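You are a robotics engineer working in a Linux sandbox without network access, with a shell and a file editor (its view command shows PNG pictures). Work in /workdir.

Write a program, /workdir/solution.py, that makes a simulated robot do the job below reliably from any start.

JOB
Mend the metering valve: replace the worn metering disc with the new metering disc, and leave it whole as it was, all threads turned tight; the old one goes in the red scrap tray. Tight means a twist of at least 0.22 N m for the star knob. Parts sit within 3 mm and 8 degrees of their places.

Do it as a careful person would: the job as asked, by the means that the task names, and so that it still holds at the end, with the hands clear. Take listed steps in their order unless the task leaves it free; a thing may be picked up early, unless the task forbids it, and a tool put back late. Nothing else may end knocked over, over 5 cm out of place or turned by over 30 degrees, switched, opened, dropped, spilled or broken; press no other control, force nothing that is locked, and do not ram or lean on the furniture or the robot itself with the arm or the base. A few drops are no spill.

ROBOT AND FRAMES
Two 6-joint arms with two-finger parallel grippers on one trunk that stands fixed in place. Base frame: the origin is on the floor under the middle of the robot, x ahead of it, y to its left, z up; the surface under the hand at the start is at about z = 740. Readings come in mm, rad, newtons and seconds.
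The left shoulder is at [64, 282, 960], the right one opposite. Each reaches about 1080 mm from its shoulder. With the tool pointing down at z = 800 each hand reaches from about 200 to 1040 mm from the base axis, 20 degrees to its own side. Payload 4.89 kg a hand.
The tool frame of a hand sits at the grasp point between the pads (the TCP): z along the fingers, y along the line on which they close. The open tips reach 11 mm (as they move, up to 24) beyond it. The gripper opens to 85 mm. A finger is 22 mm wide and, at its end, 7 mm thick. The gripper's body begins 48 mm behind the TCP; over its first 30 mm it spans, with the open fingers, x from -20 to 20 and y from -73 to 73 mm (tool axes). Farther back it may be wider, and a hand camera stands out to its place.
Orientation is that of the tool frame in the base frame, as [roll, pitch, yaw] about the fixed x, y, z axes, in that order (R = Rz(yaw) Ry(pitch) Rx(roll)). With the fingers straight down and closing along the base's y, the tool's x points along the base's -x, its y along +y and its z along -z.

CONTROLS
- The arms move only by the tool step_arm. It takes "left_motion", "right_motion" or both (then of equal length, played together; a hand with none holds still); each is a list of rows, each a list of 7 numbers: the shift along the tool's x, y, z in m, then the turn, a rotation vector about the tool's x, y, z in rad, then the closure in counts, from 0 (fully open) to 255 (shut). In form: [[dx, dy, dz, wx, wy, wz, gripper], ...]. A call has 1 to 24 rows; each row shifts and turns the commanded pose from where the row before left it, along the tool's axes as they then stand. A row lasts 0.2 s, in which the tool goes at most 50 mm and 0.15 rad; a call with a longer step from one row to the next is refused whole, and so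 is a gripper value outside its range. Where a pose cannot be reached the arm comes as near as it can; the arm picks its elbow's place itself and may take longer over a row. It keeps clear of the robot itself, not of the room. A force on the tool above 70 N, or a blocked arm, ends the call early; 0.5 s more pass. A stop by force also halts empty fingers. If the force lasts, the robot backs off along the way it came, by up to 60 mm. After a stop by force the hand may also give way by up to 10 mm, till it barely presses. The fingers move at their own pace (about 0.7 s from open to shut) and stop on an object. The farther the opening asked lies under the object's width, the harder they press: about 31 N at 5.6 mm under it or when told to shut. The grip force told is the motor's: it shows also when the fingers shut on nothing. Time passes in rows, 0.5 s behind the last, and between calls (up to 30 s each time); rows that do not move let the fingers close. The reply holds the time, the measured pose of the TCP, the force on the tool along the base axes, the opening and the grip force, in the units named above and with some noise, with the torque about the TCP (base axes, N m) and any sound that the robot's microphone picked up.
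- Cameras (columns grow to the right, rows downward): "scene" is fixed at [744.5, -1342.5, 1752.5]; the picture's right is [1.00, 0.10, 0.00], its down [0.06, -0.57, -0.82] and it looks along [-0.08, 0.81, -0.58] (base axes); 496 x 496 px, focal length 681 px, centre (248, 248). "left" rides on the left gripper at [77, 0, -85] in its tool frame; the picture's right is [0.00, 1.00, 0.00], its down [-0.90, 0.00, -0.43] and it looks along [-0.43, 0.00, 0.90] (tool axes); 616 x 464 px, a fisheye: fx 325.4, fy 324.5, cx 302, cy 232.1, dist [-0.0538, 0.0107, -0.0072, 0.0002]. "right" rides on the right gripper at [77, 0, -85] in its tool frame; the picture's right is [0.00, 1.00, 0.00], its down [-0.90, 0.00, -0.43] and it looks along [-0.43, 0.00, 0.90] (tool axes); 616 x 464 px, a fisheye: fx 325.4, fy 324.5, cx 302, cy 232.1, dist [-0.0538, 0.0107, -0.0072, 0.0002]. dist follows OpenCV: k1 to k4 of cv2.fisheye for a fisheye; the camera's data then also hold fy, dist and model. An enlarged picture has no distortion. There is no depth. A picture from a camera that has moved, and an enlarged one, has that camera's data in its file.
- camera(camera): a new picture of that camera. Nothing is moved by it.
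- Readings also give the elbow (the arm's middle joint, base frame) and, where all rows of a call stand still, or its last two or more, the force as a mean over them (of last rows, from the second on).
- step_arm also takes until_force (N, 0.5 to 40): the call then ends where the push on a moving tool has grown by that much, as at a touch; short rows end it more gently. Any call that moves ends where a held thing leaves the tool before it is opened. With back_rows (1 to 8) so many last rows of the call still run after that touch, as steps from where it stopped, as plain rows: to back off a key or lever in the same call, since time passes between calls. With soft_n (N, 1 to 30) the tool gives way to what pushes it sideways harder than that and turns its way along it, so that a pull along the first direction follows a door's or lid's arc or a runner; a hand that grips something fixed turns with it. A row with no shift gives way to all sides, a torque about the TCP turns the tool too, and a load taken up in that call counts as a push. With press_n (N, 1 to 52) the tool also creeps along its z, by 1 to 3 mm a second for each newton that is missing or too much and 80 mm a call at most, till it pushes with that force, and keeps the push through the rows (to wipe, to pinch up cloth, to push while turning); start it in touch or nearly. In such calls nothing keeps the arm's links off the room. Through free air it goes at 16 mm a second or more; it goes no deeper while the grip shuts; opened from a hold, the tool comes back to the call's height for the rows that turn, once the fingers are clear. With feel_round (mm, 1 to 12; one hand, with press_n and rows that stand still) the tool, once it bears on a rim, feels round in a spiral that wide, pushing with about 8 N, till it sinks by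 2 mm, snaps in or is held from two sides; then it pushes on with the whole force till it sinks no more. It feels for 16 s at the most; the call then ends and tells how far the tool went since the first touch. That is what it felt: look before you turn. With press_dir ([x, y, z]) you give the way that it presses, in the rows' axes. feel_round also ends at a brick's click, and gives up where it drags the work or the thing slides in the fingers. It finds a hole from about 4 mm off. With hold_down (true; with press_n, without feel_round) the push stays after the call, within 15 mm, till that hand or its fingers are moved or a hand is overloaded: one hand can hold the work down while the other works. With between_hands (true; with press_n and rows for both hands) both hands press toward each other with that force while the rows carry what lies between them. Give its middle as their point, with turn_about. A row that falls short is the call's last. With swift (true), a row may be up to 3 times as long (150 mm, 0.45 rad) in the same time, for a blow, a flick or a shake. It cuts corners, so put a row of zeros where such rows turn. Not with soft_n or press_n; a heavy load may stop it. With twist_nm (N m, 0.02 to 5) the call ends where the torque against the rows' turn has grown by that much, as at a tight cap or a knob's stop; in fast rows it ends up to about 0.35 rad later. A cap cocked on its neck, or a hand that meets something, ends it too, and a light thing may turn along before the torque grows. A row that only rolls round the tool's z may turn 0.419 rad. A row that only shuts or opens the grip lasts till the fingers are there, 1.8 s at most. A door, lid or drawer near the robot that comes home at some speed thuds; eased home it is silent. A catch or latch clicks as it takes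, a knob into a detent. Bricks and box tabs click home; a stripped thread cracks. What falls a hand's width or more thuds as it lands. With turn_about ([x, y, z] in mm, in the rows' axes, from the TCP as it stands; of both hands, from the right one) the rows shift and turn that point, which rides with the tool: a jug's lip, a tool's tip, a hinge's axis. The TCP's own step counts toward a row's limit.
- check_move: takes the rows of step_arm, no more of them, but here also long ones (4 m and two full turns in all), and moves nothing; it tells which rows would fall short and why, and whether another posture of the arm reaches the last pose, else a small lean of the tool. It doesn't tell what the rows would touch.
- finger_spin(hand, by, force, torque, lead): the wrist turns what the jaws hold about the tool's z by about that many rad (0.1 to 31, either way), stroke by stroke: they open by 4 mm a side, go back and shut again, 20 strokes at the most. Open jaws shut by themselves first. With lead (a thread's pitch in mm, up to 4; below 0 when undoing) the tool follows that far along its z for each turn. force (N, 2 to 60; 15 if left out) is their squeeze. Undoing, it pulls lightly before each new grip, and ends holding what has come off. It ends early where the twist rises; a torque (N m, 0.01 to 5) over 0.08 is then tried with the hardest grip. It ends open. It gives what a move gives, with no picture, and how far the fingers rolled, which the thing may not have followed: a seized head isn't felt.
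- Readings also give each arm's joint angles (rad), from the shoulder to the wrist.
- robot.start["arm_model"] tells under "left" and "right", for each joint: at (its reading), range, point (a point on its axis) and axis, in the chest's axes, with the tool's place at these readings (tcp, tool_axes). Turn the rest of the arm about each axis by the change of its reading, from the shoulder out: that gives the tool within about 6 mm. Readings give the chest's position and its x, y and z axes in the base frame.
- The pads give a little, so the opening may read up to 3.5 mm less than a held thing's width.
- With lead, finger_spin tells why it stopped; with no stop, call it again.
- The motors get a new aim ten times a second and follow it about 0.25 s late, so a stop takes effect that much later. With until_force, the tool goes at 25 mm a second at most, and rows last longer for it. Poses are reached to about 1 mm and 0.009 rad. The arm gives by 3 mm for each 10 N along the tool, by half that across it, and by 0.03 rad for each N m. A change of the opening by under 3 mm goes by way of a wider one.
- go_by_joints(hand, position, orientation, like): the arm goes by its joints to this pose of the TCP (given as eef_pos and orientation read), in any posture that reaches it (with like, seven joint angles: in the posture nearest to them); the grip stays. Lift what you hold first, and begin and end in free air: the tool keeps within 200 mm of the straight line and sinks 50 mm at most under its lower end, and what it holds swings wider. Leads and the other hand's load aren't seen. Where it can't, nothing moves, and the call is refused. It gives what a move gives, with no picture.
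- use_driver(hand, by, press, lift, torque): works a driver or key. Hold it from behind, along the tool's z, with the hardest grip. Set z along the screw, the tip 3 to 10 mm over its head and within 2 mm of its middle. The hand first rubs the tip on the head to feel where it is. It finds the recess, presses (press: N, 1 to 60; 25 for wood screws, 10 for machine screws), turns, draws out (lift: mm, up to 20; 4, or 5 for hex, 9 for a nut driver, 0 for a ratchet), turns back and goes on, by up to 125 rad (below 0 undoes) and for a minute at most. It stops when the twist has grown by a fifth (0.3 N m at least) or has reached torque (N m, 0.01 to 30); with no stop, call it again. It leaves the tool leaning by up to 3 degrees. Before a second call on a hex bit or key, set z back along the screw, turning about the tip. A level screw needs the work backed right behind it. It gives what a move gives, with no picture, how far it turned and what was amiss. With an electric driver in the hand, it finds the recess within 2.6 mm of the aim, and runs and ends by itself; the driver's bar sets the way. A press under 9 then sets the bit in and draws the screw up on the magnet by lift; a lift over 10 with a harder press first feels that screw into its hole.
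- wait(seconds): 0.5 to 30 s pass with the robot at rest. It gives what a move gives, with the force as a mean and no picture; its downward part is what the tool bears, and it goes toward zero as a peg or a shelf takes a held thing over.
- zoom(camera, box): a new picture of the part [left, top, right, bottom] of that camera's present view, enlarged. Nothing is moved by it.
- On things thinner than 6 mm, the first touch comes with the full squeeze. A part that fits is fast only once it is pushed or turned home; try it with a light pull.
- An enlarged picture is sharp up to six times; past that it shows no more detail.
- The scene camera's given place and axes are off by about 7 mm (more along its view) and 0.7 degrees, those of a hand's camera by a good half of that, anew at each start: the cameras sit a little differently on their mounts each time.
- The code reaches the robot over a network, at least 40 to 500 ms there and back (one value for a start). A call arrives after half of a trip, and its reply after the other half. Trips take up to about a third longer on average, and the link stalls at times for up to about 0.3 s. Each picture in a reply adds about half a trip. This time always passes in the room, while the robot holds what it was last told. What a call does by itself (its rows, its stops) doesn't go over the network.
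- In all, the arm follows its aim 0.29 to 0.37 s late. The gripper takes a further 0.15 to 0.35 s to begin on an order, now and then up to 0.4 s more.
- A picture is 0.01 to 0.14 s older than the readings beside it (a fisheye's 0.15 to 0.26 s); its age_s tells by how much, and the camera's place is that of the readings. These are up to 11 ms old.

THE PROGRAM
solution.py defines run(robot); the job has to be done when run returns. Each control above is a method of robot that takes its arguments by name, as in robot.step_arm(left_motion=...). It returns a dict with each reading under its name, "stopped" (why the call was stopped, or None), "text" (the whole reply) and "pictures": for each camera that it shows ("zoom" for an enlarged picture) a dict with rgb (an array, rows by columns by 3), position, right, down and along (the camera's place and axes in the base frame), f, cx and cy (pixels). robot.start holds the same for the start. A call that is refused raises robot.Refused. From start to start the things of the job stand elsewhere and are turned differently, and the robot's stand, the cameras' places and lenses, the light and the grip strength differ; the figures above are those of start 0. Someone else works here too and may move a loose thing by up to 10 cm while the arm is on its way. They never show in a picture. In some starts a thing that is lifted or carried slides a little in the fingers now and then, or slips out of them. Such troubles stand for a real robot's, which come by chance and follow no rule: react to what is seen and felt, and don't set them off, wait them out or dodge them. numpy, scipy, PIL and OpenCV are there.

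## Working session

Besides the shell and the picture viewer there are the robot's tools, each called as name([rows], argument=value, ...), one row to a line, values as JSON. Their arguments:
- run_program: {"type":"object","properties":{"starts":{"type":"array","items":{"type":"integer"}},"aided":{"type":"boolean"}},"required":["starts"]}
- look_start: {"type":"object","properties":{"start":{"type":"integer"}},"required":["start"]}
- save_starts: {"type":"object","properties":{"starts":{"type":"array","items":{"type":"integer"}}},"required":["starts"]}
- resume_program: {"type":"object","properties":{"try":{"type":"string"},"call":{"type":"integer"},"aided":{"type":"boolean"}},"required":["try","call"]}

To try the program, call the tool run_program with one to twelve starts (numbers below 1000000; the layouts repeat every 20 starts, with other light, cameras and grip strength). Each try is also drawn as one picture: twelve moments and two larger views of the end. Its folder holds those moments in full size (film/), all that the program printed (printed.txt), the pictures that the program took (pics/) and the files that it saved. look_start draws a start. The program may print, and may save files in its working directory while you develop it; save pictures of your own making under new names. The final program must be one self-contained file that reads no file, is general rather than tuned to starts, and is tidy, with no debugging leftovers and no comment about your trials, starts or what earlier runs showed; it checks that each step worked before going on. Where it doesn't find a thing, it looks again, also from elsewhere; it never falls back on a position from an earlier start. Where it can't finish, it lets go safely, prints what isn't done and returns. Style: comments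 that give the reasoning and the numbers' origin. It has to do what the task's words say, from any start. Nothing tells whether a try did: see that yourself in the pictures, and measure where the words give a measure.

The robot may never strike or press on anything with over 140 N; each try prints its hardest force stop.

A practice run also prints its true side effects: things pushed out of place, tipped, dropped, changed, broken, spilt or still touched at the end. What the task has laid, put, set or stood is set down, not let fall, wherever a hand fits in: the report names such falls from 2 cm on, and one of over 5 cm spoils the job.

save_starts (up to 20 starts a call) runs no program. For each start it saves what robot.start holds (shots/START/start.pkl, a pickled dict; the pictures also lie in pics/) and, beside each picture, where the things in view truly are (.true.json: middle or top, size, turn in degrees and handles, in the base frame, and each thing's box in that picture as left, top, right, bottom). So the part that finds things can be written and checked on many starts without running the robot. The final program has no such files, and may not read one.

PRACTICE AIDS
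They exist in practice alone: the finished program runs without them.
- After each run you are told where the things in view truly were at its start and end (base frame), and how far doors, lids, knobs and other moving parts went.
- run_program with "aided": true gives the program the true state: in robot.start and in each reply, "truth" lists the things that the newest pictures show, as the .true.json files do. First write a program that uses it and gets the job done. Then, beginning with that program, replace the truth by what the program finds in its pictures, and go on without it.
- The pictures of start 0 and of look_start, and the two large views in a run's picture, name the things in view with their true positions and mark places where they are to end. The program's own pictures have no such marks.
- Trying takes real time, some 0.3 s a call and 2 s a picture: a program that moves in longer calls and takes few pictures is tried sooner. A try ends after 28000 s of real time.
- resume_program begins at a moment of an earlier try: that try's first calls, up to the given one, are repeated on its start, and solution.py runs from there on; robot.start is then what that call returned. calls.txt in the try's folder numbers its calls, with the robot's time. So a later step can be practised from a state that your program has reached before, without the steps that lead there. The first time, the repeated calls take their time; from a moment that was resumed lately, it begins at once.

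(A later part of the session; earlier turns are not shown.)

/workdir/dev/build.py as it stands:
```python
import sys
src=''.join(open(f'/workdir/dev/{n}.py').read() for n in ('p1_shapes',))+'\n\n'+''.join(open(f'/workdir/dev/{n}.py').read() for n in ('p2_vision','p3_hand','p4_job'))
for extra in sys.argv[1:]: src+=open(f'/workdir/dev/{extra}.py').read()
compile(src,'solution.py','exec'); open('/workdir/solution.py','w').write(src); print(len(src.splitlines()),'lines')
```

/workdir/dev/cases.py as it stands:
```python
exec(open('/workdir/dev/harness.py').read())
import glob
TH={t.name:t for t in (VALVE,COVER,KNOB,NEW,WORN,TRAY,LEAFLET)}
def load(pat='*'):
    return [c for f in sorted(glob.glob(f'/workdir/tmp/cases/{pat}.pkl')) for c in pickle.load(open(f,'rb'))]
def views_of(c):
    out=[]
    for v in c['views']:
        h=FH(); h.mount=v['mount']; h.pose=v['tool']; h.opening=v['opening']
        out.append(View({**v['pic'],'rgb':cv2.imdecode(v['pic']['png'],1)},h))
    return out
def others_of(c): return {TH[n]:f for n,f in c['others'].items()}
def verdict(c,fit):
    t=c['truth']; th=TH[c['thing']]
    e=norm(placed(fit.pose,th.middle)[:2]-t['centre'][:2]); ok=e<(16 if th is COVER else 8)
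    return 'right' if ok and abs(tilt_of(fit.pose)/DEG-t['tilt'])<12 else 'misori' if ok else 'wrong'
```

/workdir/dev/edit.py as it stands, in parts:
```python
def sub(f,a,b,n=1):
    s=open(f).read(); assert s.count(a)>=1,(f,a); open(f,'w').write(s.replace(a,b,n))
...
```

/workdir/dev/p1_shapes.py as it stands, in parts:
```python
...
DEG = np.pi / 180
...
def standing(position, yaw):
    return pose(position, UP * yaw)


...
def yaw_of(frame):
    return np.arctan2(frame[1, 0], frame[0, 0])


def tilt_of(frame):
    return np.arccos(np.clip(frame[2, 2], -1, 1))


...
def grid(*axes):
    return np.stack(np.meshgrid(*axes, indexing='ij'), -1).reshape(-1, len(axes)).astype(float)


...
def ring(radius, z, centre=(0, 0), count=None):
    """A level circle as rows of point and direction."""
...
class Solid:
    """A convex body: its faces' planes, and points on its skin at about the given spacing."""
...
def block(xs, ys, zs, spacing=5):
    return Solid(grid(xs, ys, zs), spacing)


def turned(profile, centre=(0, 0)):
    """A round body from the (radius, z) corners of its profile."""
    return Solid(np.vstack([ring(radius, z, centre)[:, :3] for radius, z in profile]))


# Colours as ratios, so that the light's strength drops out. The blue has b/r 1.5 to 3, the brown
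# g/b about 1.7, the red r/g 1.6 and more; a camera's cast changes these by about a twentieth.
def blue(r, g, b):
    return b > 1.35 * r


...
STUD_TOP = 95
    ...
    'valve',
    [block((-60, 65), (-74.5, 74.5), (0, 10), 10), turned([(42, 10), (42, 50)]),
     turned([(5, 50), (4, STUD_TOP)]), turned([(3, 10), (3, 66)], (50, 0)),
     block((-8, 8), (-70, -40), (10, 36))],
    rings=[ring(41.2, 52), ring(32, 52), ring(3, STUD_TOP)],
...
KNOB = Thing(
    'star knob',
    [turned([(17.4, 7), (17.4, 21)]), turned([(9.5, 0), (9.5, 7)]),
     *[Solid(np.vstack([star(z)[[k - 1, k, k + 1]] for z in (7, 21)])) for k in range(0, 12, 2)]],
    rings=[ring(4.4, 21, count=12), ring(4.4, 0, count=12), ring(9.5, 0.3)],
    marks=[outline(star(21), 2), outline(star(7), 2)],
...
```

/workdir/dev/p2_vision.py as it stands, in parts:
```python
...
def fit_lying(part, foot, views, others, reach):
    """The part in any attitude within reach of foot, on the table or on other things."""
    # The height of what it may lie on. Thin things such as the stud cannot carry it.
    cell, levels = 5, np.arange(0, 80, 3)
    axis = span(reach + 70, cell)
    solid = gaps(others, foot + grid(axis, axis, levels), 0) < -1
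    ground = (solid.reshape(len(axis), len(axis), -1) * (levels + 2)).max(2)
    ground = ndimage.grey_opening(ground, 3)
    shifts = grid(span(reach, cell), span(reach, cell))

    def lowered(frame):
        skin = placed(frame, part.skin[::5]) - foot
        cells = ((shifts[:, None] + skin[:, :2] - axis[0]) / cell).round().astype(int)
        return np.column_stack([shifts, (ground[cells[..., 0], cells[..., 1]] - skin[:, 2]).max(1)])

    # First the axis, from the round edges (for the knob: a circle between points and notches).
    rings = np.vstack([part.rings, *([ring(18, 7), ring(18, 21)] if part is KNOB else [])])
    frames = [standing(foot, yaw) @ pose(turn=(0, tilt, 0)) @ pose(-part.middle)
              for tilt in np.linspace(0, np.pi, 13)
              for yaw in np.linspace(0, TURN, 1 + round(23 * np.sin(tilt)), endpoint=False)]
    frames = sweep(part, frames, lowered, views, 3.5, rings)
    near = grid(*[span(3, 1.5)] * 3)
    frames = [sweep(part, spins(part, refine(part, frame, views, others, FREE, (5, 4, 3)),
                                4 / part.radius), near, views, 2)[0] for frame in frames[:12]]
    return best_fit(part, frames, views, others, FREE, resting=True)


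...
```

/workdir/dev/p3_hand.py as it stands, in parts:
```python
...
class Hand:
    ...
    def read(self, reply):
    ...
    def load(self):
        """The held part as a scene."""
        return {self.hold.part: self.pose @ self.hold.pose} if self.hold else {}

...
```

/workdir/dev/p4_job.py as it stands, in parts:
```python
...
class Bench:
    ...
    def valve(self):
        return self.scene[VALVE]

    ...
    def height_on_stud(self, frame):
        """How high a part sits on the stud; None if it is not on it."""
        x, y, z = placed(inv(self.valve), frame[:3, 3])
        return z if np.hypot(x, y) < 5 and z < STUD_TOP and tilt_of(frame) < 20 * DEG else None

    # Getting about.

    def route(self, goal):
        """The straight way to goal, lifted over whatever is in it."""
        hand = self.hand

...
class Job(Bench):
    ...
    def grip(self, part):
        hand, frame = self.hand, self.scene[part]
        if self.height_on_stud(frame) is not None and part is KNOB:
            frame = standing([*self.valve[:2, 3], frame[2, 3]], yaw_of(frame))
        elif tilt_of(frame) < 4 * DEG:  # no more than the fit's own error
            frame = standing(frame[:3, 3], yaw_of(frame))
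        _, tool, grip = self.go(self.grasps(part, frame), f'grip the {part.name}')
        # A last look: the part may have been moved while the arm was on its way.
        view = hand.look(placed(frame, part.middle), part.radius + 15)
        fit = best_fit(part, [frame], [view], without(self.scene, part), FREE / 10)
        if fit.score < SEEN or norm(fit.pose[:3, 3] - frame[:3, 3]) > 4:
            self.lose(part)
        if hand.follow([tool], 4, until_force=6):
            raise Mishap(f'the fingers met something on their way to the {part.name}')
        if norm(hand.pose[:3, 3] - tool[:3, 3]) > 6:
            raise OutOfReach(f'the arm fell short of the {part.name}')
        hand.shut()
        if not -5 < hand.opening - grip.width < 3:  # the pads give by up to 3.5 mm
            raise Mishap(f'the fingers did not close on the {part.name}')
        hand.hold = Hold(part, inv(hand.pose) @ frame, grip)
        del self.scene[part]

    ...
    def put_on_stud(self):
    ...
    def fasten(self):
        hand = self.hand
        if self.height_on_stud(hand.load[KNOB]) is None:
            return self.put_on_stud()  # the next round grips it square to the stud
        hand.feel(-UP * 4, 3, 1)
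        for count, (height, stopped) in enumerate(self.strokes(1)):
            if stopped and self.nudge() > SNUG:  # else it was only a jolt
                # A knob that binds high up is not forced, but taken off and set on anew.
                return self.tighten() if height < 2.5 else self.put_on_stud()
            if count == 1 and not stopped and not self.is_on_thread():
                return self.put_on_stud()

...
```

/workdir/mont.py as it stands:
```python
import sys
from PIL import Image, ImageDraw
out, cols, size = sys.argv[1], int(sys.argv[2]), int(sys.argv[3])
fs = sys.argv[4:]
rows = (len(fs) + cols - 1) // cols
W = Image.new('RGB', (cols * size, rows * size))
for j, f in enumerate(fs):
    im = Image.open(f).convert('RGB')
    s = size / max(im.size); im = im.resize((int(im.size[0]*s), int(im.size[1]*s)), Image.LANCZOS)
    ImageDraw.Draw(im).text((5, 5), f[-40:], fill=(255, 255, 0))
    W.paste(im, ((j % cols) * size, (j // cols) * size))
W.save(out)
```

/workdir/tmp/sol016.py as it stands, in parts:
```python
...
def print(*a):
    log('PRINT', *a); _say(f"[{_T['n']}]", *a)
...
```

```bash
cd /workdir && cut -c1-200 runs/017_start11/log.txt | awk -F'[][ ]+' '$2>=335 && $2<=390' | head -120
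```

```text
[337  737.0]     r 12r c0  p[490.3,150.4,856.4] q6 -0.50 w85.3 f[0.1,0.0,-0.0] tq[-0.03,0.02,0.03] 
[338  737.0]  fit_loose fit104 star knob 1.00 [496.6,163.7,740.5] tilt 0.3 yaw 26.6 mid [496.5,163.7,751.0] 0.5s  | true c [496.0, 164.0, 750.0] z [740.0, 761.0] tilt 0 yaw 87.0
[338  737.0] > grip star knob
[340  741.5]     r 11r c96  p[496.6,164.2,811.1] q6 0.28 w53.1 f[-0.2,0.0,0.1] tq[0.01,0.03,-0.03] 
[341  741.5]  best_fit fit105 star knob 1.00 [496.6,163.8,740.5] tilt 0.0 yaw 26.7 mid [496.6,163.8,751.0] 0.0s  | true c [496.0, 164.0, 750.0] z [740.0, 761.0] tilt 0 yaw 87.0
[342  745.1]     r 12r c96 {'until_force': 6} p[497.3,164.6,767.3] q6 0.28 w53.1 f[0.0,-1.0,0.0] tq[-0.01,-0.01,0.03] 
[343  747.5]     r  2r c255  p[497.4,164.6,767.6] q6 0.28 w38.6 f[-0.2,-0.1,1.4] tq[-0.01,0.03,-0.01] 
[343  747.5] < grip hold [1.2,-0.4,27.1] axis [-0.002,-0.0,-1.0] grip 39 tool tilt 0
[343  747.5] > fasten
[343  747.5] > put_on_stud
[343  747.5] > lift
[344  749.0]     r  4r c255 {'until_force': 15} p[497.5,164.6,782.2] q6 0.28 w38.6 f[0.2,-0.1,-0.7] tq[-0.01,0.05,0.01] 
[345  749.0] FORCED DROP star knob row 8 of 13
[346  752.4]     r 13r c103  p[601.7,77.6,876.3] q6 -0.22 w51.3 f[0.3,-0.1,-0.3] tq[-0.02,0.05,0.0] 
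[347  755.2]     r  4r c255  p[601.7,77.6,876.4] q6 -0.22 w0.0 f[0.1,0.1,0.0] tq[0.04,0.0,0.0]  heard: thud
[347  755.2] PRINT The star knob slipped out of the fingers; trying again.
[347  755.2] > get_clear
[347  755.2] > let_go
[348  757.1]     r  6r c255  p[603.9,77.9,922.7] q6 -0.22 w0.0 f[-0.4,-0.1,0.2] tq[-0.02,0.03,0.0] 
[348  757.1] > find star knob
[348  757.1] > search star knob
[350  761.1]     r 11r c0  p[566.1,43.5,1041.3] q6 -0.25 w85.3 f[-0.1,-0.0,0.3] tq[-0.01,0.0,0.01] 
[351  761.1]  fit_leaflet fit106 leaflet 0.80 [698.6,237.1,742.0] tilt 0.3 yaw 39.2 mid [699.2,236.6,873.9] 2.5s  | true c [771.0, 299.0, 873.0] z [740.0, 1005.0] tilt 0 yaw -51.0
[351  761.1]  fit_standing fit107 star knob 0.17 [666.7,-360.0,740.3] tilt 0.0 yaw 6.5 mid [666.7,-360.0,750.8] 0.2s  | true c [121.0, -812.0, 10.0] z [0.0, 21.0] tilt 180 yaw 176.0
[351  761.1]  fit_standing fit108 star knob 0.16 [169.6,212.1,740.3] tilt 0.0 yaw 26.7 mid [169.6,212.1,750.8] 0.2s  | true c [121.0, -812.0, 10.0] z [0.0, 21.0] tilt 180 yaw 176.0
[351  761.1]  fit_standing fit109 star knob 0.38 [1017.0,-256.6,740.3] tilt 0.0 yaw 16.6 mid [1017.0,-256.6,750.8] 0.2s  | true c [121.0, -812.0, 10.0] z [0.0, 21.0] tilt 180 yaw 176.0
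[351  761.1]  fit_standing fit110 star knob 0.34 [1064.2,-148.0,740.3] tilt 0.0 yaw 48.9 mid [1064.2,-148.0,750.8] 0.2s  | true c [121.0, -812.0, 10.0] z [0.0, 21.0] tilt 180 yaw 176.0
[351  761.1]  fit_standing fit111 star knob 0.12 [942.6,-192.6,740.3] tilt 0.0 yaw 10.7 mid [942.6,-192.6,750.8] 0.2s  | true c [121.0, -812.0, 10.0] z [0.0, 21.0] tilt 180 yaw 176.0
[351  761.1]  fit_standing fit112 star knob 0.31 [990.8,-133.5,740.3] tilt 0.0 yaw 49.7 mid [990.8,-133.5,750.8] 0.2s  | true c [121.0, -812.0, 10.0] z [0.0, 21.0] tilt 180 yaw 176.0
[351  761.1]  fit_standing fit113 star knob 0.00 [737.2,14.3,740.3] tilt 0.0 yaw -21.1 mid [737.2,14.3,750.8] 0.2s  | true c [121.0, -812.0, 10.0] z [0.0, 21.0] tilt 180 yaw 176.0
[351  761.1]  fit_standing fit114 star knob 0.34 [980.5,85.6,740.3] tilt 0.0 yaw -6.2 mid [980.5,85.6,750.8] 0.1s  | true c [121.0, -812.0, 10.0] z [0.0, 21.0] tilt 180 yaw 176.0
[352  761.1]   fit_lying  star knob 0.38 [1045.5,-288.7,770.4] tilt 150.1 yaw -62.6 mid [1041.8,-285.0,761.2] 2.0s  | true c [121.0, -812.0, 10.0] z [0.0, 21.0] tilt 180 yaw 176.0
[352  761.1]  fit_loose fit115 star knob 0.38 [1045.5,-288.7,770.4] tilt 150.1 yaw -62.6 mid [1041.8,-285.0,761.2] 2.2s  | true c [121.0, -812.0, 10.0] z [0.0, 21.0] tilt 180 yaw 176.0
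[353  761.1]   fit_on_stud  star knob 0.06 [602.3,77.3,825.2] tilt 0.1 yaw 103.2 mid [602.3,77.3,835.7] 0.1s  | true c [121.0, -812.0, 10.0] z [0.0, 21.0] tilt 180 yaw 176.0
[353  761.1]   fit_lying  star knob 0.41 [573.8,46.3,762.2] tilt 102.5 yaw -28.9 mid [566.7,38.9,759.9] 2.9s  | true c [121.0, -812.0, 10.0] z [0.0, 21.0] tilt 180 yaw 176.0
[353  761.1]  fit_loose fit116 star knob 0.41 [573.8,46.3,762.2] tilt 102.5 yaw -28.9 mid [566.7,38.9,759.9] 3.3s  | true c [121.0, -812.0, 10.0] z [0.0, 21.0] tilt 180 yaw 176.0
[354  761.1]   fit_lying  star knob 0.42 [1062.2,-150.2,757.4] tilt 89.7 yaw 85.3 mid [1064.2,-139.9,757.4] 1.8s  | true c [121.0, -812.0, 10.0] z [0.0, 21.0] tilt 180 yaw 176.0
[354  761.1]  fit_loose fit117 star knob 0.42 [1062.2,-150.2,757.4] tilt 89.7 yaw 85.3 mid [1064.2,-139.9,757.4] 2.0s  | true c [121.0, -812.0, 10.0] z [0.0, 21.0] tilt 180 yaw 176.0
[355  761.1]   fit_lying  star knob 0.15 [998.2,88.4,762.7] tilt 106.9 yaw 98.5 mid [1000.1,78.5,759.6] 1.3s  | true c [121.0, -812.0, 10.0] z [0.0, 21.0] tilt 180 yaw 176.0
[355  761.1]  fit_loose fit118 star knob 0.15 [998.2,88.4,762.7] tilt 106.9 yaw 98.5 mid [1000.1,78.5,759.6] 1.5s  | true c [121.0, -812.0, 10.0] z [0.0, 21.0] tilt 180 yaw 176.0
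[356  761.1]   fit_on_stud  star knob 0.06 [602.3,77.2,824.8] tilt 0.1 yaw 102.1 mid [602.3,77.2,835.3] 0.1s  | true c [121.0, -812.0, 10.0] z [0.0, 21.0] tilt 180 yaw 176.0
[356  761.1]   fit_lying  star knob 0.38 [542.1,43.1,776.1] tilt 74.3 yaw 97.9 mid [550.7,48.4,779.0] 7.6s  | true c [121.0, -812.0, 10.0] z [0.0, 21.0] tilt 180 yaw 176.0
[356  761.1]  fit_loose fit119 star knob 0.38 [542.1,43.1,776.1] tilt 74.3 yaw 97.9 mid [550.7,48.4,779.0] 8.1s  | true c [121.0, -812.0, 10.0] z [0.0, 21.0] tilt 180 yaw 176.0
[358  784.6]     r 14r c0  p[504.2,108.3,1075.0] q6 -0.87 w85.3 f[-0.2,0.3,0.1] tq[-0.01,0.05,-0.01] 
[359  784.6]  fit_leaflet fit120 leaflet 0.83 [699.3,236.9,740.2] tilt 0.5 yaw 39.1 mid [700.0,236.1,872.1] 1.2s  | true c [771.0, 299.0, 873.0] z [740.0, 1005.0] tilt 0 yaw -51.0
[359  784.6]  fit_standing fit121 star knob 0.17 [934.8,-181.1,740.3] tilt 0.0 yaw 18.9 mid [934.8,-181.1,750.8] 0.2s  | true c [121.0, -812.0, 10.0] z [0.0, 21.0] tilt 180 yaw 176.0
[359  784.6]  fit_standing fit122 star knob 0.13 [990.9,-131.3,740.3] tilt 0.0 yaw 39.6 mid [990.9,-131.3,750.8] 0.2s  | true c [121.0, -812.0, 10.0] z [0.0, 21.0] tilt 180 yaw 176.0
[359  784.6]  fit_standing fit123 star knob 0.29 [351.6,-36.2,740.3] tilt 0.0 yaw 24.7 mid [351.6,-36.2,750.8] 0.2s  | true c [121.0, -812.0, 10.0] z [0.0, 21.0] tilt 180 yaw 176.0
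[359  784.6]  fit_standing fit124 star knob 0.23 [235.8,80.4,740.3] tilt 0.0 yaw 8.4 mid [235.8,80.4,750.8] 0.2s  | true c [121.0, -812.0, 10.0] z [0.0, 21.0] tilt 180 yaw 176.0
[359  784.6]  fit_standing fit125 star knob 0.10 [1023.8,-225.8,740.3] tilt 0.0 yaw 10.7 mid [1023.8,-225.8,750.8] 0.2s  | true c [121.0, -812.0, 10.0] z [0.0, 21.0] tilt 180 yaw 176.0
[359  784.6]  fit_standing fit126 star knob 0.26 [282.5,-31.7,740.3] tilt 0.0 yaw 14.3 mid [282.5,-31.7,750.8] 0.2s  | true c [121.0, -812.0, 10.0] z [0.0, 21.0] tilt 180 yaw 176.0
[359  784.6]  fit_standing fit127 star knob 0.15 [1050.0,-176.1,740.3] tilt 0.0 yaw 15.6 mid [1050.0,-176.1,750.8] 0.2s  | true c [121.0, -812.0, 10.0] z [0.0, 21.0] tilt 180 yaw 176.0
[359  784.6]  fit_standing fit128 star knob 0.28 [343.9,268.3,740.3] tilt 0.0 yaw 29.7 mid [343.9,268.3,750.8] 0.1s  | true c [121.0, -812.0, 10.0] z [0.0, 21.0] tilt 180 yaw 176.0
[360  784.6]   fit_lying  star knob 0.22 [335.8,-43.9,762.7] tilt 91.5 yaw -159.3 mid [332.6,-33.9,762.4] 3.0s  | true c [121.0, -812.0, 10.0] z [0.0, 21.0] tilt 180 yaw 176.0
[360  784.6]  fit_loose fit129 star knob 0.27 [350.5,-36.6,740.9] tilt 2.0 yaw 17.6 mid [350.9,-36.5,751.4] 3.6s  | true c [121.0, -812.0, 10.0] z [0.0, 21.0] tilt 180 yaw 176.0
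[361  784.6]   fit_on_stud  star knob 0.03 [602.3,77.1,815.1] tilt 0.2 yaw 48.1 mid [602.3,77.0,825.6] 0.2s  | true c [121.0, -812.0, 10.0] z [0.0, 21.0] tilt 180 yaw 176.0
[361  784.6]   fit_lying  star knob 0.43 [561.0,63.4,798.7] tilt 77.0 yaw -151.4 mid [553.6,56.2,801.1] 3.0s  | true c [121.0, -812.0, 10.0] z [0.0, 21.0] tilt 180 yaw 176.0
[361  784.6]  fit_loose fit130 star knob 0.43 [561.0,63.4,798.7] tilt 77.0 yaw -151.4 mid [553.6,56.2,801.1] 3.4s  | true c [121.0, -812.0, 10.0] z [0.0, 21.0] tilt 180 yaw 176.0
[362  784.6]   fit_lying  star knob 0.65 [339.3,282.8,765.1] tilt 109.7 yaw 127.8 mid [349.2,282.4,761.5] 1.3s  | true c [121.0, -812.0, 10.0] z [0.0, 21.0] tilt 180 yaw 176.0
[362  784.6]  fit_loose fit131 star knob 0.65 [339.3,282.8,765.1] tilt 109.7 yaw 127.8 mid [349.2,282.4,761.5] 1.5s  | true c [121.0, -812.0, 10.0] z [0.0, 21.0] tilt 180 yaw 176.0
[363  784.6]   fit_lying  star knob 0.26 [273.6,-8.8,762.2] tilt 90.2 yaw 14.4 mid [276.2,-19.0,762.2] 1.7s  | true c [121.0, -812.0, 10.0] z [0.0, 21.0] tilt 180 yaw 176.0
[363  784.6]  fit_loose fit132 star knob 0.26 [273.6,-8.8,762.2] tilt 90.2 yaw 14.4 mid [276.2,-19.0,762.2] 1.9s  | true c [121.0, -812.0, 10.0] z [0.0, 21.0] tilt 180 yaw 176.0
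[364  784.6]   fit_on_stud  star knob 0.03 [602.3,77.2,814.8] tilt 0.1 yaw 108.3 mid [602.3,77.1,825.3] 0.2s  | true c [121.0, -812.0, 10.0] z [0.0, 21.0] tilt 180 yaw 176.0
[364  784.6]   fit_lying  star knob 0.37 [562.3,63.0,789.8] tilt 76.2 yaw -105.9 mid [554.5,56.3,792.3] 4.5s  | true c [121.0, -812.0, 10.0] z [0.0, 21.0] tilt 180 yaw 176.0
[364  784.6]  fit_loose fit133 star knob 0.37 [562.3,63.0,789.8] tilt 76.2 yaw -105.9 mid [554.5,56.3,792.3] 5.0s  | true c [121.0, -812.0, 10.0] z [0.0, 21.0] tilt 180 yaw 176.0
[366  808.7]     r 22r c0  p[633.5,-20.5,1075.4] q6 0.42 w85.3 f[-0.1,-0.0,0.2] tq[-0.02,-0.02,0.0] 
[367  808.7]  fit_leaflet fit134 leaflet 0.88 [699.3,237.1,740.8] tilt 0.4 yaw 39.2 mid [700.1,236.7,872.7] 1.4s  | true c [771.0, 299.0, 873.0] z [740.0, 1005.0] tilt 0 yaw -51.0
[367  808.7]  fit_standing fit135 star knob 0.21 [949.3,-186.2,740.3] tilt 0.0 yaw 45.5 mid [949.3,-186.2,750.8] 0.2s  | true c [121.0, -812.0, 10.0] z [0.0, 21.0] tilt 180 yaw 176.0
[367  808.7]  fit_standing fit136 star knob 0.15 [292.1,468.1,740.3] tilt 0.0 yaw 17.4 mid [292.1,468.1,750.8] 0.2s  | true c [121.0, -812.0, 10.0] z [0.0, 21.0] tilt 180 yaw 176.0
[367  808.7]  fit_standing fit137 star knob 0.28 [389.3,-73.9,740.3] tilt 0.0 yaw 11.5 mid [389.3,-73.9,750.8] 0.1s  | true c [121.0, -812.0, 10.0] z [0.0, 21.0] tilt 180 yaw 176.0
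[367  808.7]  fit_standing fit138 star knob 0.39 [354.1,503.3,740.3] tilt 0.0 yaw 12.5 mid [354.1,503.3,750.8] 0.2s  | true c [121.0, -812.0, 10.0] z [0.0, 21.0] tilt 180 yaw 176.0
[367  808.7]  fit_standing fit139 star knob 0.20 [341.1,287.8,740.3] tilt 0.0 yaw 1.6 mid [341.1,287.8,750.8] 0.1s  | true c [121.0, -812.0, 10.0] z [0.0, 21.0] tilt 180 yaw 176.0
[367  808.7]  fit_standing fit140 star knob 0.11 [400.2,-305.9,740.3] tilt 0.0 yaw -6.8 mid [400.2,-305.9,750.8] 0.2s  | true c [121.0, -812.0, 10.0] z [0.0, 21.0] tilt 180 yaw 176.0
[368  808.7]   fit_lying  star knob 0.22 [345.8,508.9,768.7] tilt 119.8 yaw 16.8 mid [339.7,502.1,763.5] 1.7s  | true c [121.0, -812.0, 10.0] z [0.0, 21.0] tilt 180 yaw 176.0
[368  808.7]  fit_loose fit141 star knob 0.40 [350.3,505.5,739.5] tilt 4.0 yaw 52.4 mid [351.0,505.4,750.0] 1.9s  | true c [121.0, -812.0, 10.0] z [0.0, 21.0] tilt 180 yaw 176.0
[369  808.7]   fit_on_stud  star knob 0.06 [602.3,77.3,816.1] tilt 0.1 yaw 49.6 mid [602.4,77.3,826.6] 0.1s  | true c [121.0, -812.0, 10.0] z [0.0, 21.0] tilt 180 yaw 176.0
[369  808.7]   fit_lying  star knob 0.50 [578.9,42.1,803.8] tilt 90.8 yaw -40.5 mid [571.2,34.9,803.7] 3.0s  | true c [121.0, -812.0, 10.0] z [0.0, 21.0] tilt 180 yaw 176.0
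[369  808.7]  fit_loose fit142 star knob 0.50 [578.9,42.1,803.8] tilt 90.8 yaw -40.5 mid [571.2,34.9,803.7] 3.3s  | true c [121.0, -812.0, 10.0] z [0.0, 21.0] tilt 180 yaw 176.0
[370  808.7]   fit_lying  star knob 0.32 [392.4,-82.1,764.4] tilt 109.7 yaw -164.4 mid [399.4,-75.0,760.9] 1.8s  | true c [121.0, -812.0, 10.0] z [0.0, 21.0] tilt 180 yaw 176.0
[370  808.7]  fit_loose fit143 star knob 0.32 [392.4,-82.1,764.4] tilt 109.7 yaw -164.4 mid [399.4,-75.0,760.9] 2.0s  | true c [121.0, -812.0, 10.0] z [0.0, 21.0] tilt 180 yaw 176.0
[371  808.7]   fit_lying  star knob 0.42 [977.1,-164.3,769.8] tilt 129.3 yaw -96.4 mid [971.7,-158.2,763.2] 1.7s  | true c [121.0, -812.0, 10.0] z [0.0, 21.0] tilt 180 yaw 176.0
[371  808.7]  fit_loose fit144 star knob 0.42 [977.1,-164.3,769.8] tilt 129.3 yaw -96.4 mid [971.7,-158.2,763.2] 1.9s  | true c [121.0, -812.0, 10.0] z [0.0, 21.0] tilt 180 yaw 176.0
[372  808.7]   fit_on_stud  star knob 0.05 [602.4,77.3,816.8] tilt 0.1 yaw 106.1 mid [602.5,77.3,827.3] 0.1s  | true c [121.0, -812.0, 10.0] z [0.0, 21.0] tilt 180 yaw 176.0
[372  808.7]   fit_lying  star knob 0.52 [574.9,46.9,794.7] tilt 90.4 yaw -46.1 mid [567.3,39.7,794.7] 5.6s  | true c [121.0, -812.0, 10.0] z [0.0, 21.0] tilt 180 yaw 176.0
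[372  808.7]  fit_loose fit145 star knob 0.52 [574.9,46.9,794.7] tilt 90.4 yaw -46.1 mid [567.3,39.7,794.7] 6.0s  | true c [121.0, -812.0, 10.0] z [0.0, 21.0] tilt 180 yaw 176.0
[374  831.6]     r 10r c0  p[507.8,-13.1,1083.0] q6 -0.23 w85.3 f[-0.7,0.0,0.2] tq[-0.03,0.04,0.04] 
[375  831.6]  fit_leaflet fit146 leaflet 0.00 [927.2,32.7,740.1] tilt 0.0 yaw 80.6 mid [927.2,32.7,872.0] 0.2s  | true c [771.0, 299.0, 873.0] z [740.0, 1005.0] tilt 0 yaw -51.0
[375  831.6]  fit_standing fit147 star knob 0.19 [1036.5,-283.7,740.3] tilt 0.0 yaw 13.4 mid [1036.5,-283.7,750.8] 0.2s  | true c [121.0, -812.0, 10.0] z [0.0, 21.0] tilt 180 yaw 176.0
[375  831.6]  fit_standing fit148 star knob 0.03 [986.3,-164.7,740.3] tilt 0.0 yaw -5.7 mid [986.3,-164.7,750.8] 0.2s  | true c [121.0, -812.0, 10.0] z [0.0, 21.0] tilt 180 yaw 176.0
[375  831.6]  fit_standing fit149 star knob 0.32 [330.3,-23.2,740.3] tilt 0.0 yaw 25.3 mid [330.3,-23.2,750.8] 0.2s  | true c [121.0, -812.0, 10.0] z [0.0, 21.0] tilt 180 yaw 176.0
[375  831.6]  fit_standing fit150 star knob 0.32 [282.6,28.7,740.3] tilt 0.0 yaw 51.1 mid [282.6,28.7,750.8] 0.2s  | true c [121.0, -812.0, 10.0] z [0.0, 21.0] tilt 180 yaw 176.0
[375  831.6]  fit_standing fit151 star knob 0.14 [164.7,-148.1,740.3] tilt 0.0 yaw 30.9 mid [164.7,-148.1,750.8] 0.1s  | true c [121.0, -812.0, 10.0] z [0.0, 21.0] tilt 180 yaw 176.0
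[375  831.6]  fit_standing fit152 star knob 0.24 [312.6,-61.2,740.3] tilt 0.0 yaw 26.4 mid [312.6,-61.2,750.8] 0.2s  | true c [121.0, -812.0, 10.0] z [0.0, 21.0] tilt 180 yaw 176.0
[375  831.6]  fit_standing fit153 star knob 0.32 [295.8,-96.6,740.3] tilt 0.0 yaw 9.4 mid [295.8,-96.6,750.8] 0.2s  | true c [121.0, -812.0, 10.0] z [0.0, 21.0] tilt 180 yaw 176.0
[375  831.6]  fit_standing fit154 star knob 0.36 [465.4,161.2,740.3] tilt 0.0 yaw 41.3 mid [465.4,161.2,750.8] 0.2s  | true c [121.0, -812.0, 10.0] z [0.0, 21.0] tilt 180 yaw 176.0
[376  831.6]   fit_lying  star knob 0.47 [485.6,184.9,762.5] tilt 108.8 yaw 99.6 mid [491.8,177.1,759.2] 1.3s  | true c [121.0, -812.0, 10.0] z [0.0, 21.0] tilt 180 yaw 176.0
[376  831.6]  fit_loose fit155 star knob 0.47 [485.6,184.9,762.5] tilt 108.8 yaw 99.6 mid [491.8,177.1,759.2] 1.5s  | true c [121.0, -812.0, 10.0] z [0.0, 21.0] tilt 180 yaw 176.0
[377  831.6]   fit_on_stud  star knob 0.11 [602.2,77.3,827.5] tilt 0.1 yaw 104.1 mid [602.2,77.3,838.0] 0.2s  | true c [121.0, -812.0, 10.0] z [0.0, 21.0] tilt 180 yaw 176.0
[377  831.6]   fit_lying  star knob 0.44 [563.2,56.8,762.2] tilt 104.8 yaw -8.2 mid [556.0,49.6,759.5] 3.1s  | true c [121.0, -812.0, 10.0] z [0.0, 21.0] tilt 180 yaw 176.0
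[377  831.6]  fit_loose fit156 star knob 0.44 [563.2,56.8,762.2] tilt 104.8 yaw -8.2 mid [556.0,49.6,759.5] 3.5s  | true c [121.0, -812.0, 10.0] z [0.0, 21.0] tilt 180 yaw 176.0
[378  831.6]   fit_lying  star knob 0.29 [353.0,-60.4,756.9] tilt 89.0 yaw 42.8 mid [360.5,-67.7,757.1] 1.8s  | true c [121.0, -812.0, 10.0] z [0.0, 21.0] tilt 180 yaw 176.0
[378  831.6]  fit_loose fit157 star knob 0.29 [353.0,-60.4,756.9] tilt 89.0 yaw 42.8 mid [360.5,-67.7,757.1] 2.1s  | true c [121.0, -812.0, 10.0] z [0.0, 21.0] tilt 180 yaw 176.0
[379  831.6]   fit_lying  star knob 0.32 [262.1,30.2,757.4] tilt 63.0 yaw 158.3 mid [255.6,36.9,762.2] 1.8s  | true c [121.0, -812.0, 10.0] z [0.0, 21.0] tilt 180 yaw 176.0
[379  831.6]  fit_loose fit158 star knob 0.32 [262.1,30.2,757.4] tilt 63.0 yaw 158.3 mid [255.6,36.9,762.2] 2.0s  | true c [121.0, -812.0, 10.0] z [0.0, 21.0] tilt 180 yaw 176.0
[380  831.6]   fit_on_stud  star knob 0.11 [602.3,77.2,827.2] tilt 0.0 yaw 105.1 mid [602.3,77.2,837.7] 0.1s  | true c [121.0, -812.0, 10.0] z [0.0, 21.0] tilt 180 yaw 176.0
[380  831.6]   fit_lying  star knob 0.52 [562.3,51.0,776.5] tilt 104.3 yaw -31.2 mid [555.0,43.8,773.9] 5.5s  | true c [121.0, -812.0, 10.0] z [0.0, 21.0] tilt 180 yaw 176.0
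[380  831.6]  fit_loose fit159 star knob 0.52 [562.3,51.0,776.5] tilt 104.3 yaw -31.2 mid [555.0,43.8,773.9] 5.9s  | true c [121.0, -812.0, 10.0] z [0.0, 21.0] tilt 180 yaw 176.0
[382  856.1]     r 23r c0  p[337.5,278.6,866.6] q6 0.68 w85.3 f[-0.1,0.5,-0.2] tq[-0.03,0.05,-0.02] 
[385  859.8]     r 12r c0  p[343.7,268.7,866.6] q6 -0.23 w85.3 f[0.2,-0.0,0.3] tq[-0.01,0.02,0.02] 
[386  859.8]   fit_lying  star knob 0.21 [342.3,319.5,763.2] tilt 106.0 yaw 72.3 mid [349.3,312.3,760.3] 3.4s  | true c [121.0, -812.0, 10.0] z [0.0, 21.0] tilt 180 yaw 176.0
[386  859.8]  fit_loose fit160 star knob 0.21 [342.3,319.5,763.2] tilt 106.0 yaw 72.3 mid [349.3,312.3,760.3] 3.8s  | true c [121.0, -812.0, 10.0] z [0.0, 21.0] tilt 180 yaw 176.0
[386  859.8] PRINT The star knob is no longer where it was; trying again.
[386  859.8] > get_clear
[386  859.8] > find star knob
[386  859.8] > search star knob
[388  868.9]     r 21r c0  p[565.9,42.2,1042.5] q6 -0.25 w85.3 f[-0.0,-0.1,0.3] tq[0.01,-0.02,-0.01] 
[389  868.9]  fit_leaflet fit161 leaflet 0.82 [701.7,239.4,736.7] tilt 0.2 yaw 39.0 mid [701.7,238.9,868.6] 1.5s  | true c [771.0, 299.0, 873.0] z [740.0, 1005.0] tilt 0 yaw -51.0
[389  868.9]  fit_standing fit162 star knob 0.13 [670.0,-365.2,740.3] tilt 0.0 yaw 3.9 mid [670.0,-365.2,750.8] 0.3s  | true c [121.0, -812.0, 10.0] z [0.0, 21.0] tilt 180 yaw 176.0
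[389  868.9]  fit_standing fit163 star knob 0.16 [1052.2,-298.9,740.3] tilt 0.0 yaw 6.6 mid [1052.2,-298.9,750.8] 0.3s  | true c [121.0, -812.0, 10.0] z [0.0, 21.0] tilt 180 yaw 176.0
[389  868.9]  fit_standing fit164 star knob 0.15 [196.6,162.4,740.3] tilt 0.0 yaw -0.7 mid [196.6,162.4,750.8] 0.2s  | true c [121.0, -812.0, 10.0] z [0.0, 21.0] tilt 180 yaw 176.0
```

```bash
cd /workdir && cat dev/edit.py && cat dev/t_cases.py && cat dev/replay.py | head -60 && ls tmp/cases | wc -l
```

```text
def sub(f,a,b,n=1):
    s=open(f).read(); assert s.count(a)>=1,(f,a); open(f,'w').write(s.replace(a,b,n))
def between(f,a,b,new):
    s=open(f).read(); i=s.index(a); j=s.index(b,i); open(f,'w').write(s[:i]+new+s[j:])
p1,p2,p3,p4=[f'/workdir/dev/{n}.py' for n in ('p1_shapes','p2_vision','p3_hand','p4_job')]
exec(open('/workdir/dev/cases.py').read())
import multiprocessing as mp
mode=sys.argv[1]; C=[c for c in load(sys.argv[2] if len(sys.argv)>2 else '*') if c['thing']!='scrap tray' and c['truth']]
def one(c):
    th=TH[c['thing']]; V=views_of(c); O=others_of(c); t=time.time()
    fit=Fit(agreement(th,c['pose'],V,O),c['pose']) if mode=='score' else fit_loose(th,c['foot'],V,O,c['reach'])
    return c['thing'].split()[-1],len(V),verdict(c,fit),round(float(fit.score),2),c['run'][9:]+'/'+str(c['n']),c['truth']['tilt'],round(time.time()-t,1)
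if mode!='score': C=[c for c in C if (c['truth']['tilt']>3 or c['score']<0.88 or verdict(c,Fit(0,c['pose']))!='right') and (c['thing']=='star knob' or c['n']%3==0)]
R=mp.Pool(2).map(one,C,1)
for k in sorted({r[:3] for r in R}):
    v=sorted([r[3:] for r in R if r[:3]==k],reverse=k[2]!='right'); print(k,len(v),*[f'{a}:{b}@{c}' for a,b,c,d in v[:6]],'maxtime',max(x[3] for x in v))
# replay a recorded run through the program that made it and collect the inputs of its fits
import sys,os,pickle,cv2,numpy as np
sol,run_=sys.argv[1:3]; rec=pickle.load(open(f'/workdir/runs/{run_}/rec.pkl','rb'))
os.makedirs(f'/workdir/tmp/rp/{run_}',exist_ok=True); os.chdir(f'/workdir/tmp/rp/{run_}')
def un(r):
    r=dict(r)
    if r.get('pictures'): r['pictures']={k:{**p,'png':p['rgb'],'rgb':cv2.imdecode(p['rgb'],1)} for k,p in r['pictures'].items()}
    return r
class R:
    Refused=type('Refused',(Exception,),{}); start=un(rec[0][2]); i=0
    def __getattr__(s,name):
        def call(**k):
            R.i+=1; assert rec[R.i][0]==name,(R.i,name,rec[R.i][0]); return un(rec[R.i][2])
        return call
G={'__name__':'s'}; exec(open(sol).read(),G); G['_CAP']=1e9; cases=[]
fl=G['fit_loose']
def w(th,foot,views,others,reach=32):
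    fit=fl(th,foot,views,others,reach)
    cases.append(dict(run=run_,n=G['_T']['v'],thing=th.name,foot=foot,reach=reach,others={t.name:f for t,f in others.items()},score=fit.score,pose=fit.pose,truth=G['_T']['truth'].get(G['_NAMES'].get(th.name,th.name)),
      views=[dict(pic={k:v for k,v in x.picture.items() if k!='rgb'},tool=list(x.fingers.values())[0],opening=x.hand.opening,mount=x.hand.mount) for x in views]))
    return fit
G['fit_loose']=w
try: G['_run'](G['_Spy'](R()))
except BaseException as e: print(run_,repr(e))
os.makedirs('/workdir/tmp/cases',exist_ok=True); pickle.dump(cases,open(f'/workdir/tmp/cases/{run_}.pkl','wb')); print(run_,len(cases),R.i,len(rec))
12
```

```bash
cd /workdir && python mont.py tmp/m.png 2 700 runs/017_start17/fits/fit056.jpg runs/017_start16/fits/fit037.jpg && python -c "
from PIL import Image
print(Image.open('/workdir/tmp/m.png').size)"
```

```text
(1400, 700)
```

View /workdir/tmp/m.png

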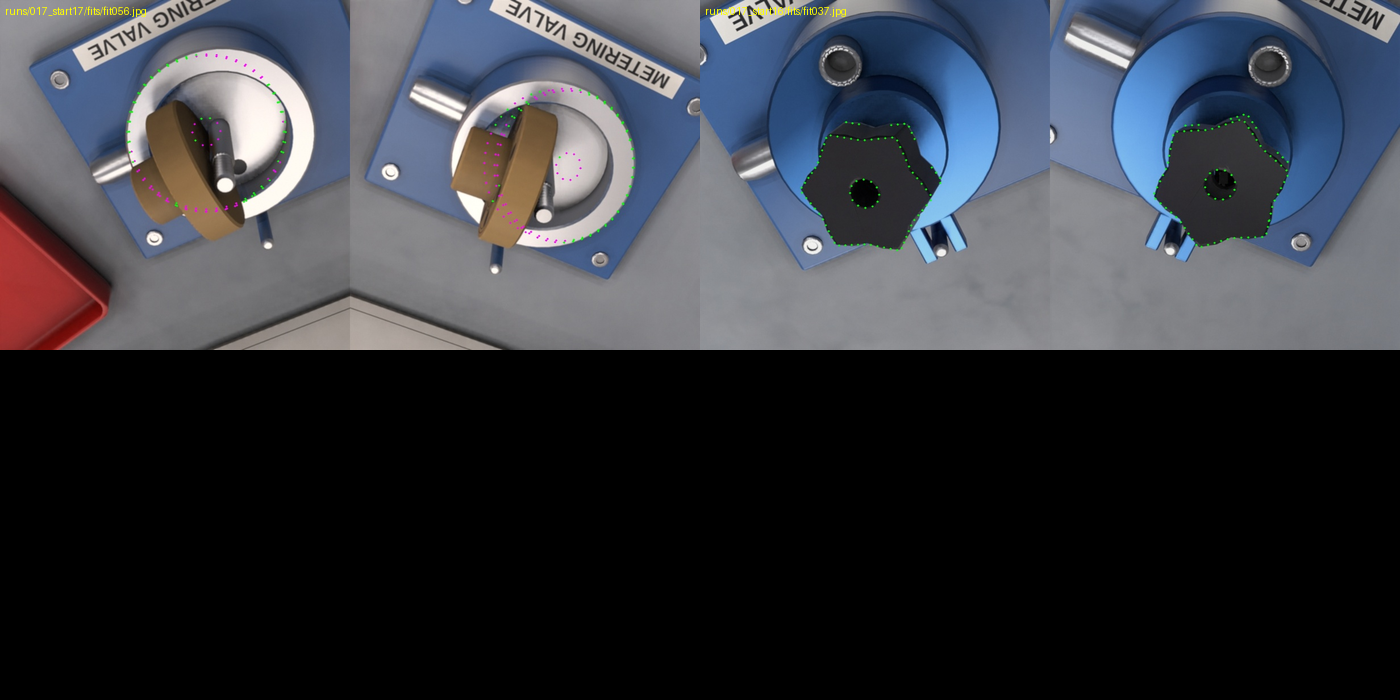

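```bash
cd /workdir && cp solution.py tmp/sol017.py && cat dev/cases.py && (timeout 1500 python dev/replay.py /workdir/tmp/sol017.py 017_start17 > tmp/rp17.log 2>&1 &) ; (timeout 1500 python dev/replay.py /workdir/tmp/sol017.py 017_start16 > tmp/rp16.log 2>&1 &)
```

```text
exec(open('/workdir/dev/harness.py').read())
import glob
TH={t.name:t for t in (VALVE,COVER,KNOB,NEW,WORN,TRAY,LEAFLET)}
def load(pat='*'):
    return [c for f in sorted(glob.glob(f'/workdir/tmp/cases/{pat}.pkl')) for c in pickle.load(open(f,'rb'))]
def views_of(c):
    out=[]
    for v in c['views']:
        h=FH(); h.mount=v['mount']; h.pose=v['tool']; h.opening=v['opening']
        out.append(View({**v['pic'],'rgb':cv2.imdecode(v['pic']['png'],1)},h))
    return out
def others_of(c): return {TH[n]:f for n,f in c['others'].items()}
def verdict(c,fit):
    t=c['truth']; th=TH[c['thing']]
    e=norm(placed(fit.pose,th.middle)[:2]-t['centre'][:2]); ok=e<(16 if th is COVER else 8)
    return 'right' if ok and abs(tilt_of(fit.pose)/DEG-t['tilt'])<12 else 'misori' if ok else 'wrong'
```

```bash
cd /workdir && python - <<'EOF'
exec(open('dev/edit.py').read())
sub(p1,'''def turned(profile, centre=(0, 0)):
    """A round body from the (radius, z) corners of its profile."""
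    return Solid(np.vstack([ring(radius, z, centre)[:, :3] for radius, z in profile]))
''','''def turned(profile, centre=(0, 0)):
    """A round body from the (radius, z) corners of its profile."""
    return Solid(np.vstack([ring(radius, z, centre)[:, :3] for radius, z in profile]))


def tube(radii, zs):
    """A round wall, in twelve convex pieces."""
    corners = np.array([ring(radius, z, count=12)[:, :3] for radius, z in grid(radii, zs)])
    return [Solid(corners[:, [k - 1, k]].reshape(-1, 3)) for k in range(12)]
''')
sub(p1,'''    [block((-60, 65), (-74.5, 74.5), (0, 10), 10), turned([(42, 10), (42, 50)]),
     turned([(5, 50), (4, STUD_TOP)]), turned([(3, 10), (3, 66)], (50, 0)),
     block((-8, 8), (-70, -40), (10, 36))],''','''    [block((-60, 65), (-74.5, 74.5), (0, 10), 10), turned([(42, 10), (42, 36)]),
     *tube((33, 43), (36, 50)), turned([(5, 36), (4, STUD_TOP)]),
     turned([(3, 10), (3, 66)], (50, 0)), block((-8, 8), (-70, -40), (10, 36))],''')
sub(p2,'''    ground = ndimage.grey_opening(ground, 3)
''','''    ground = np.maximum(*[ndimage.grey_opening(ground, size) for size in ((1, 3), (3, 1))])
''')
sub(p4,'''        if self.height_on_stud(frame) is not None and part is KNOB:
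            frame = standing([*self.valve[:2, 3], frame[2, 3]], yaw_of(frame))
''','''        if part is KNOB and self.is_threaded_on(frame):
            frame = standing([*self.valve[:2, 3], frame[2, 3]], yaw_of(frame))
''')
sub(p4,'''        return z if np.hypot(x, y) < 5 and z < STUD_TOP and tilt_of(frame) < 20 * DEG else None
''','''        return z if np.hypot(x, y) < 5 and z < STUD_TOP and tilt_of(frame) < 20 * DEG else None

    def is_threaded_on(self, frame):
        """Whether the stud runs through the part, rather than the part being perched on it."""
        height = self.height_on_stud(frame)
        return height is not None and height < STUD_TOP - 6 and tilt_of(frame) < 12 * DEG
''')
sub(p4,'''        if self.height_on_stud(hand.load[KNOB]) is None:
            return self.put_on_stud()  # the next round grips it square to the stud''','''        if not self.is_threaded_on(hand.load[KNOB]):
            return self.put_on_stud()  # the next round grips it square to the stud''')
EOF
sed -i 's/is_threaded_on/is_well_on_stud/g' dev/p4_job.py; python dev/build.py; cat dev/harness.py | head -30; sleep 420; cat tmp/rp16.log tmp/rp17.log | tail -4
```

```text
1485 lines
import sys,pickle,time,types; sys.path.insert(0,'/workdir')
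src=open('/workdir/dev/p1_shapes.py').read()+open('/workdir/dev/p2_vision.py').read()
exec(compile(src,'prog','exec'))
class FH:
    def __init__(s): s.mount=np.eye(4)
def mk(p,h,w=None):
    h.pose=pose(p['tcp']); h.pose[:3,:3]=p['R']; h.opening=p.get('w',85) if w is None else w
    return View(p,h)
def tpose(t,dy=0): return standing([*t['centre'][:2],t['foot_top_z'][0]],np.radians(t['yaw']+dy))
def draw(view,scene,only=None,size=None,fingers=False):
    im=view.rgb.copy()
    for th,fr in scene.items():
        if only and th not in only: continue
        e=view.seen_edges(th.edges,fr,scene); miss=view.match(e,fr)[1]
        for (u,v),m in zip(view.pixels(placed(fr,e[:,:3])),miss): cv2.circle(im,(int(u*16),int(v*16)),22,(0,255,0) if m<0.8 else (255,0,255),-1,cv2.LINE_AA,4)
    if fingers:
        for th,fr in view.fingers.items():
            for so in th.solids[1:]: cv2.polylines(im,[cv2.convexHull(view.pixels(placed(fr,so.skin)).clip(-2000,2000).astype(np.int32))],True,(255,255,0),1)
    return im
def sheet(ims,cols,size,out='/workdir/tmp/a.png',labels=None):
    W=np.zeros((size*((len(ims)+cols-1)//cols),size*cols,3),np.uint8)
    for j,im in enumerate(ims):
        s=size/max(im.shape[:2]); im=cv2.resize(im,None,fx=s,fy=s,interpolation=cv2.INTER_AREA)
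        if labels: cv2.putText(im,str(labels[j]),(4,16),0,0.5,(255,255,0),1,cv2.LINE_AA)
        W[j//cols*size:j//cols*size+im.shape[0],j%cols*size:j%cols*size+im.shape[1]]=im
    cv2.imwrite(out,W[...,::-1])
def err(T,G,per=TURN): return np.r_[T[:3,3]-G[:3,3],tilt_of(T)/DEG,wrapped(yaw_of(T)-yaw_of(G),per)/DEG].round(2)
np.set_printoptions(suppress=True,linewidth=200)
[228] The star knob is no longer where it was; trying again.
[243] The star knob is no longer where it was; trying again.
[243] Giving up: 12 attempts did not bring the star knob to its place. Not done: take the star knob off; take the cover off; put the worn disc in the scrap tray; put the new disc in; put the cover on; turn the star knob tight
017_start16 39 246 247
```

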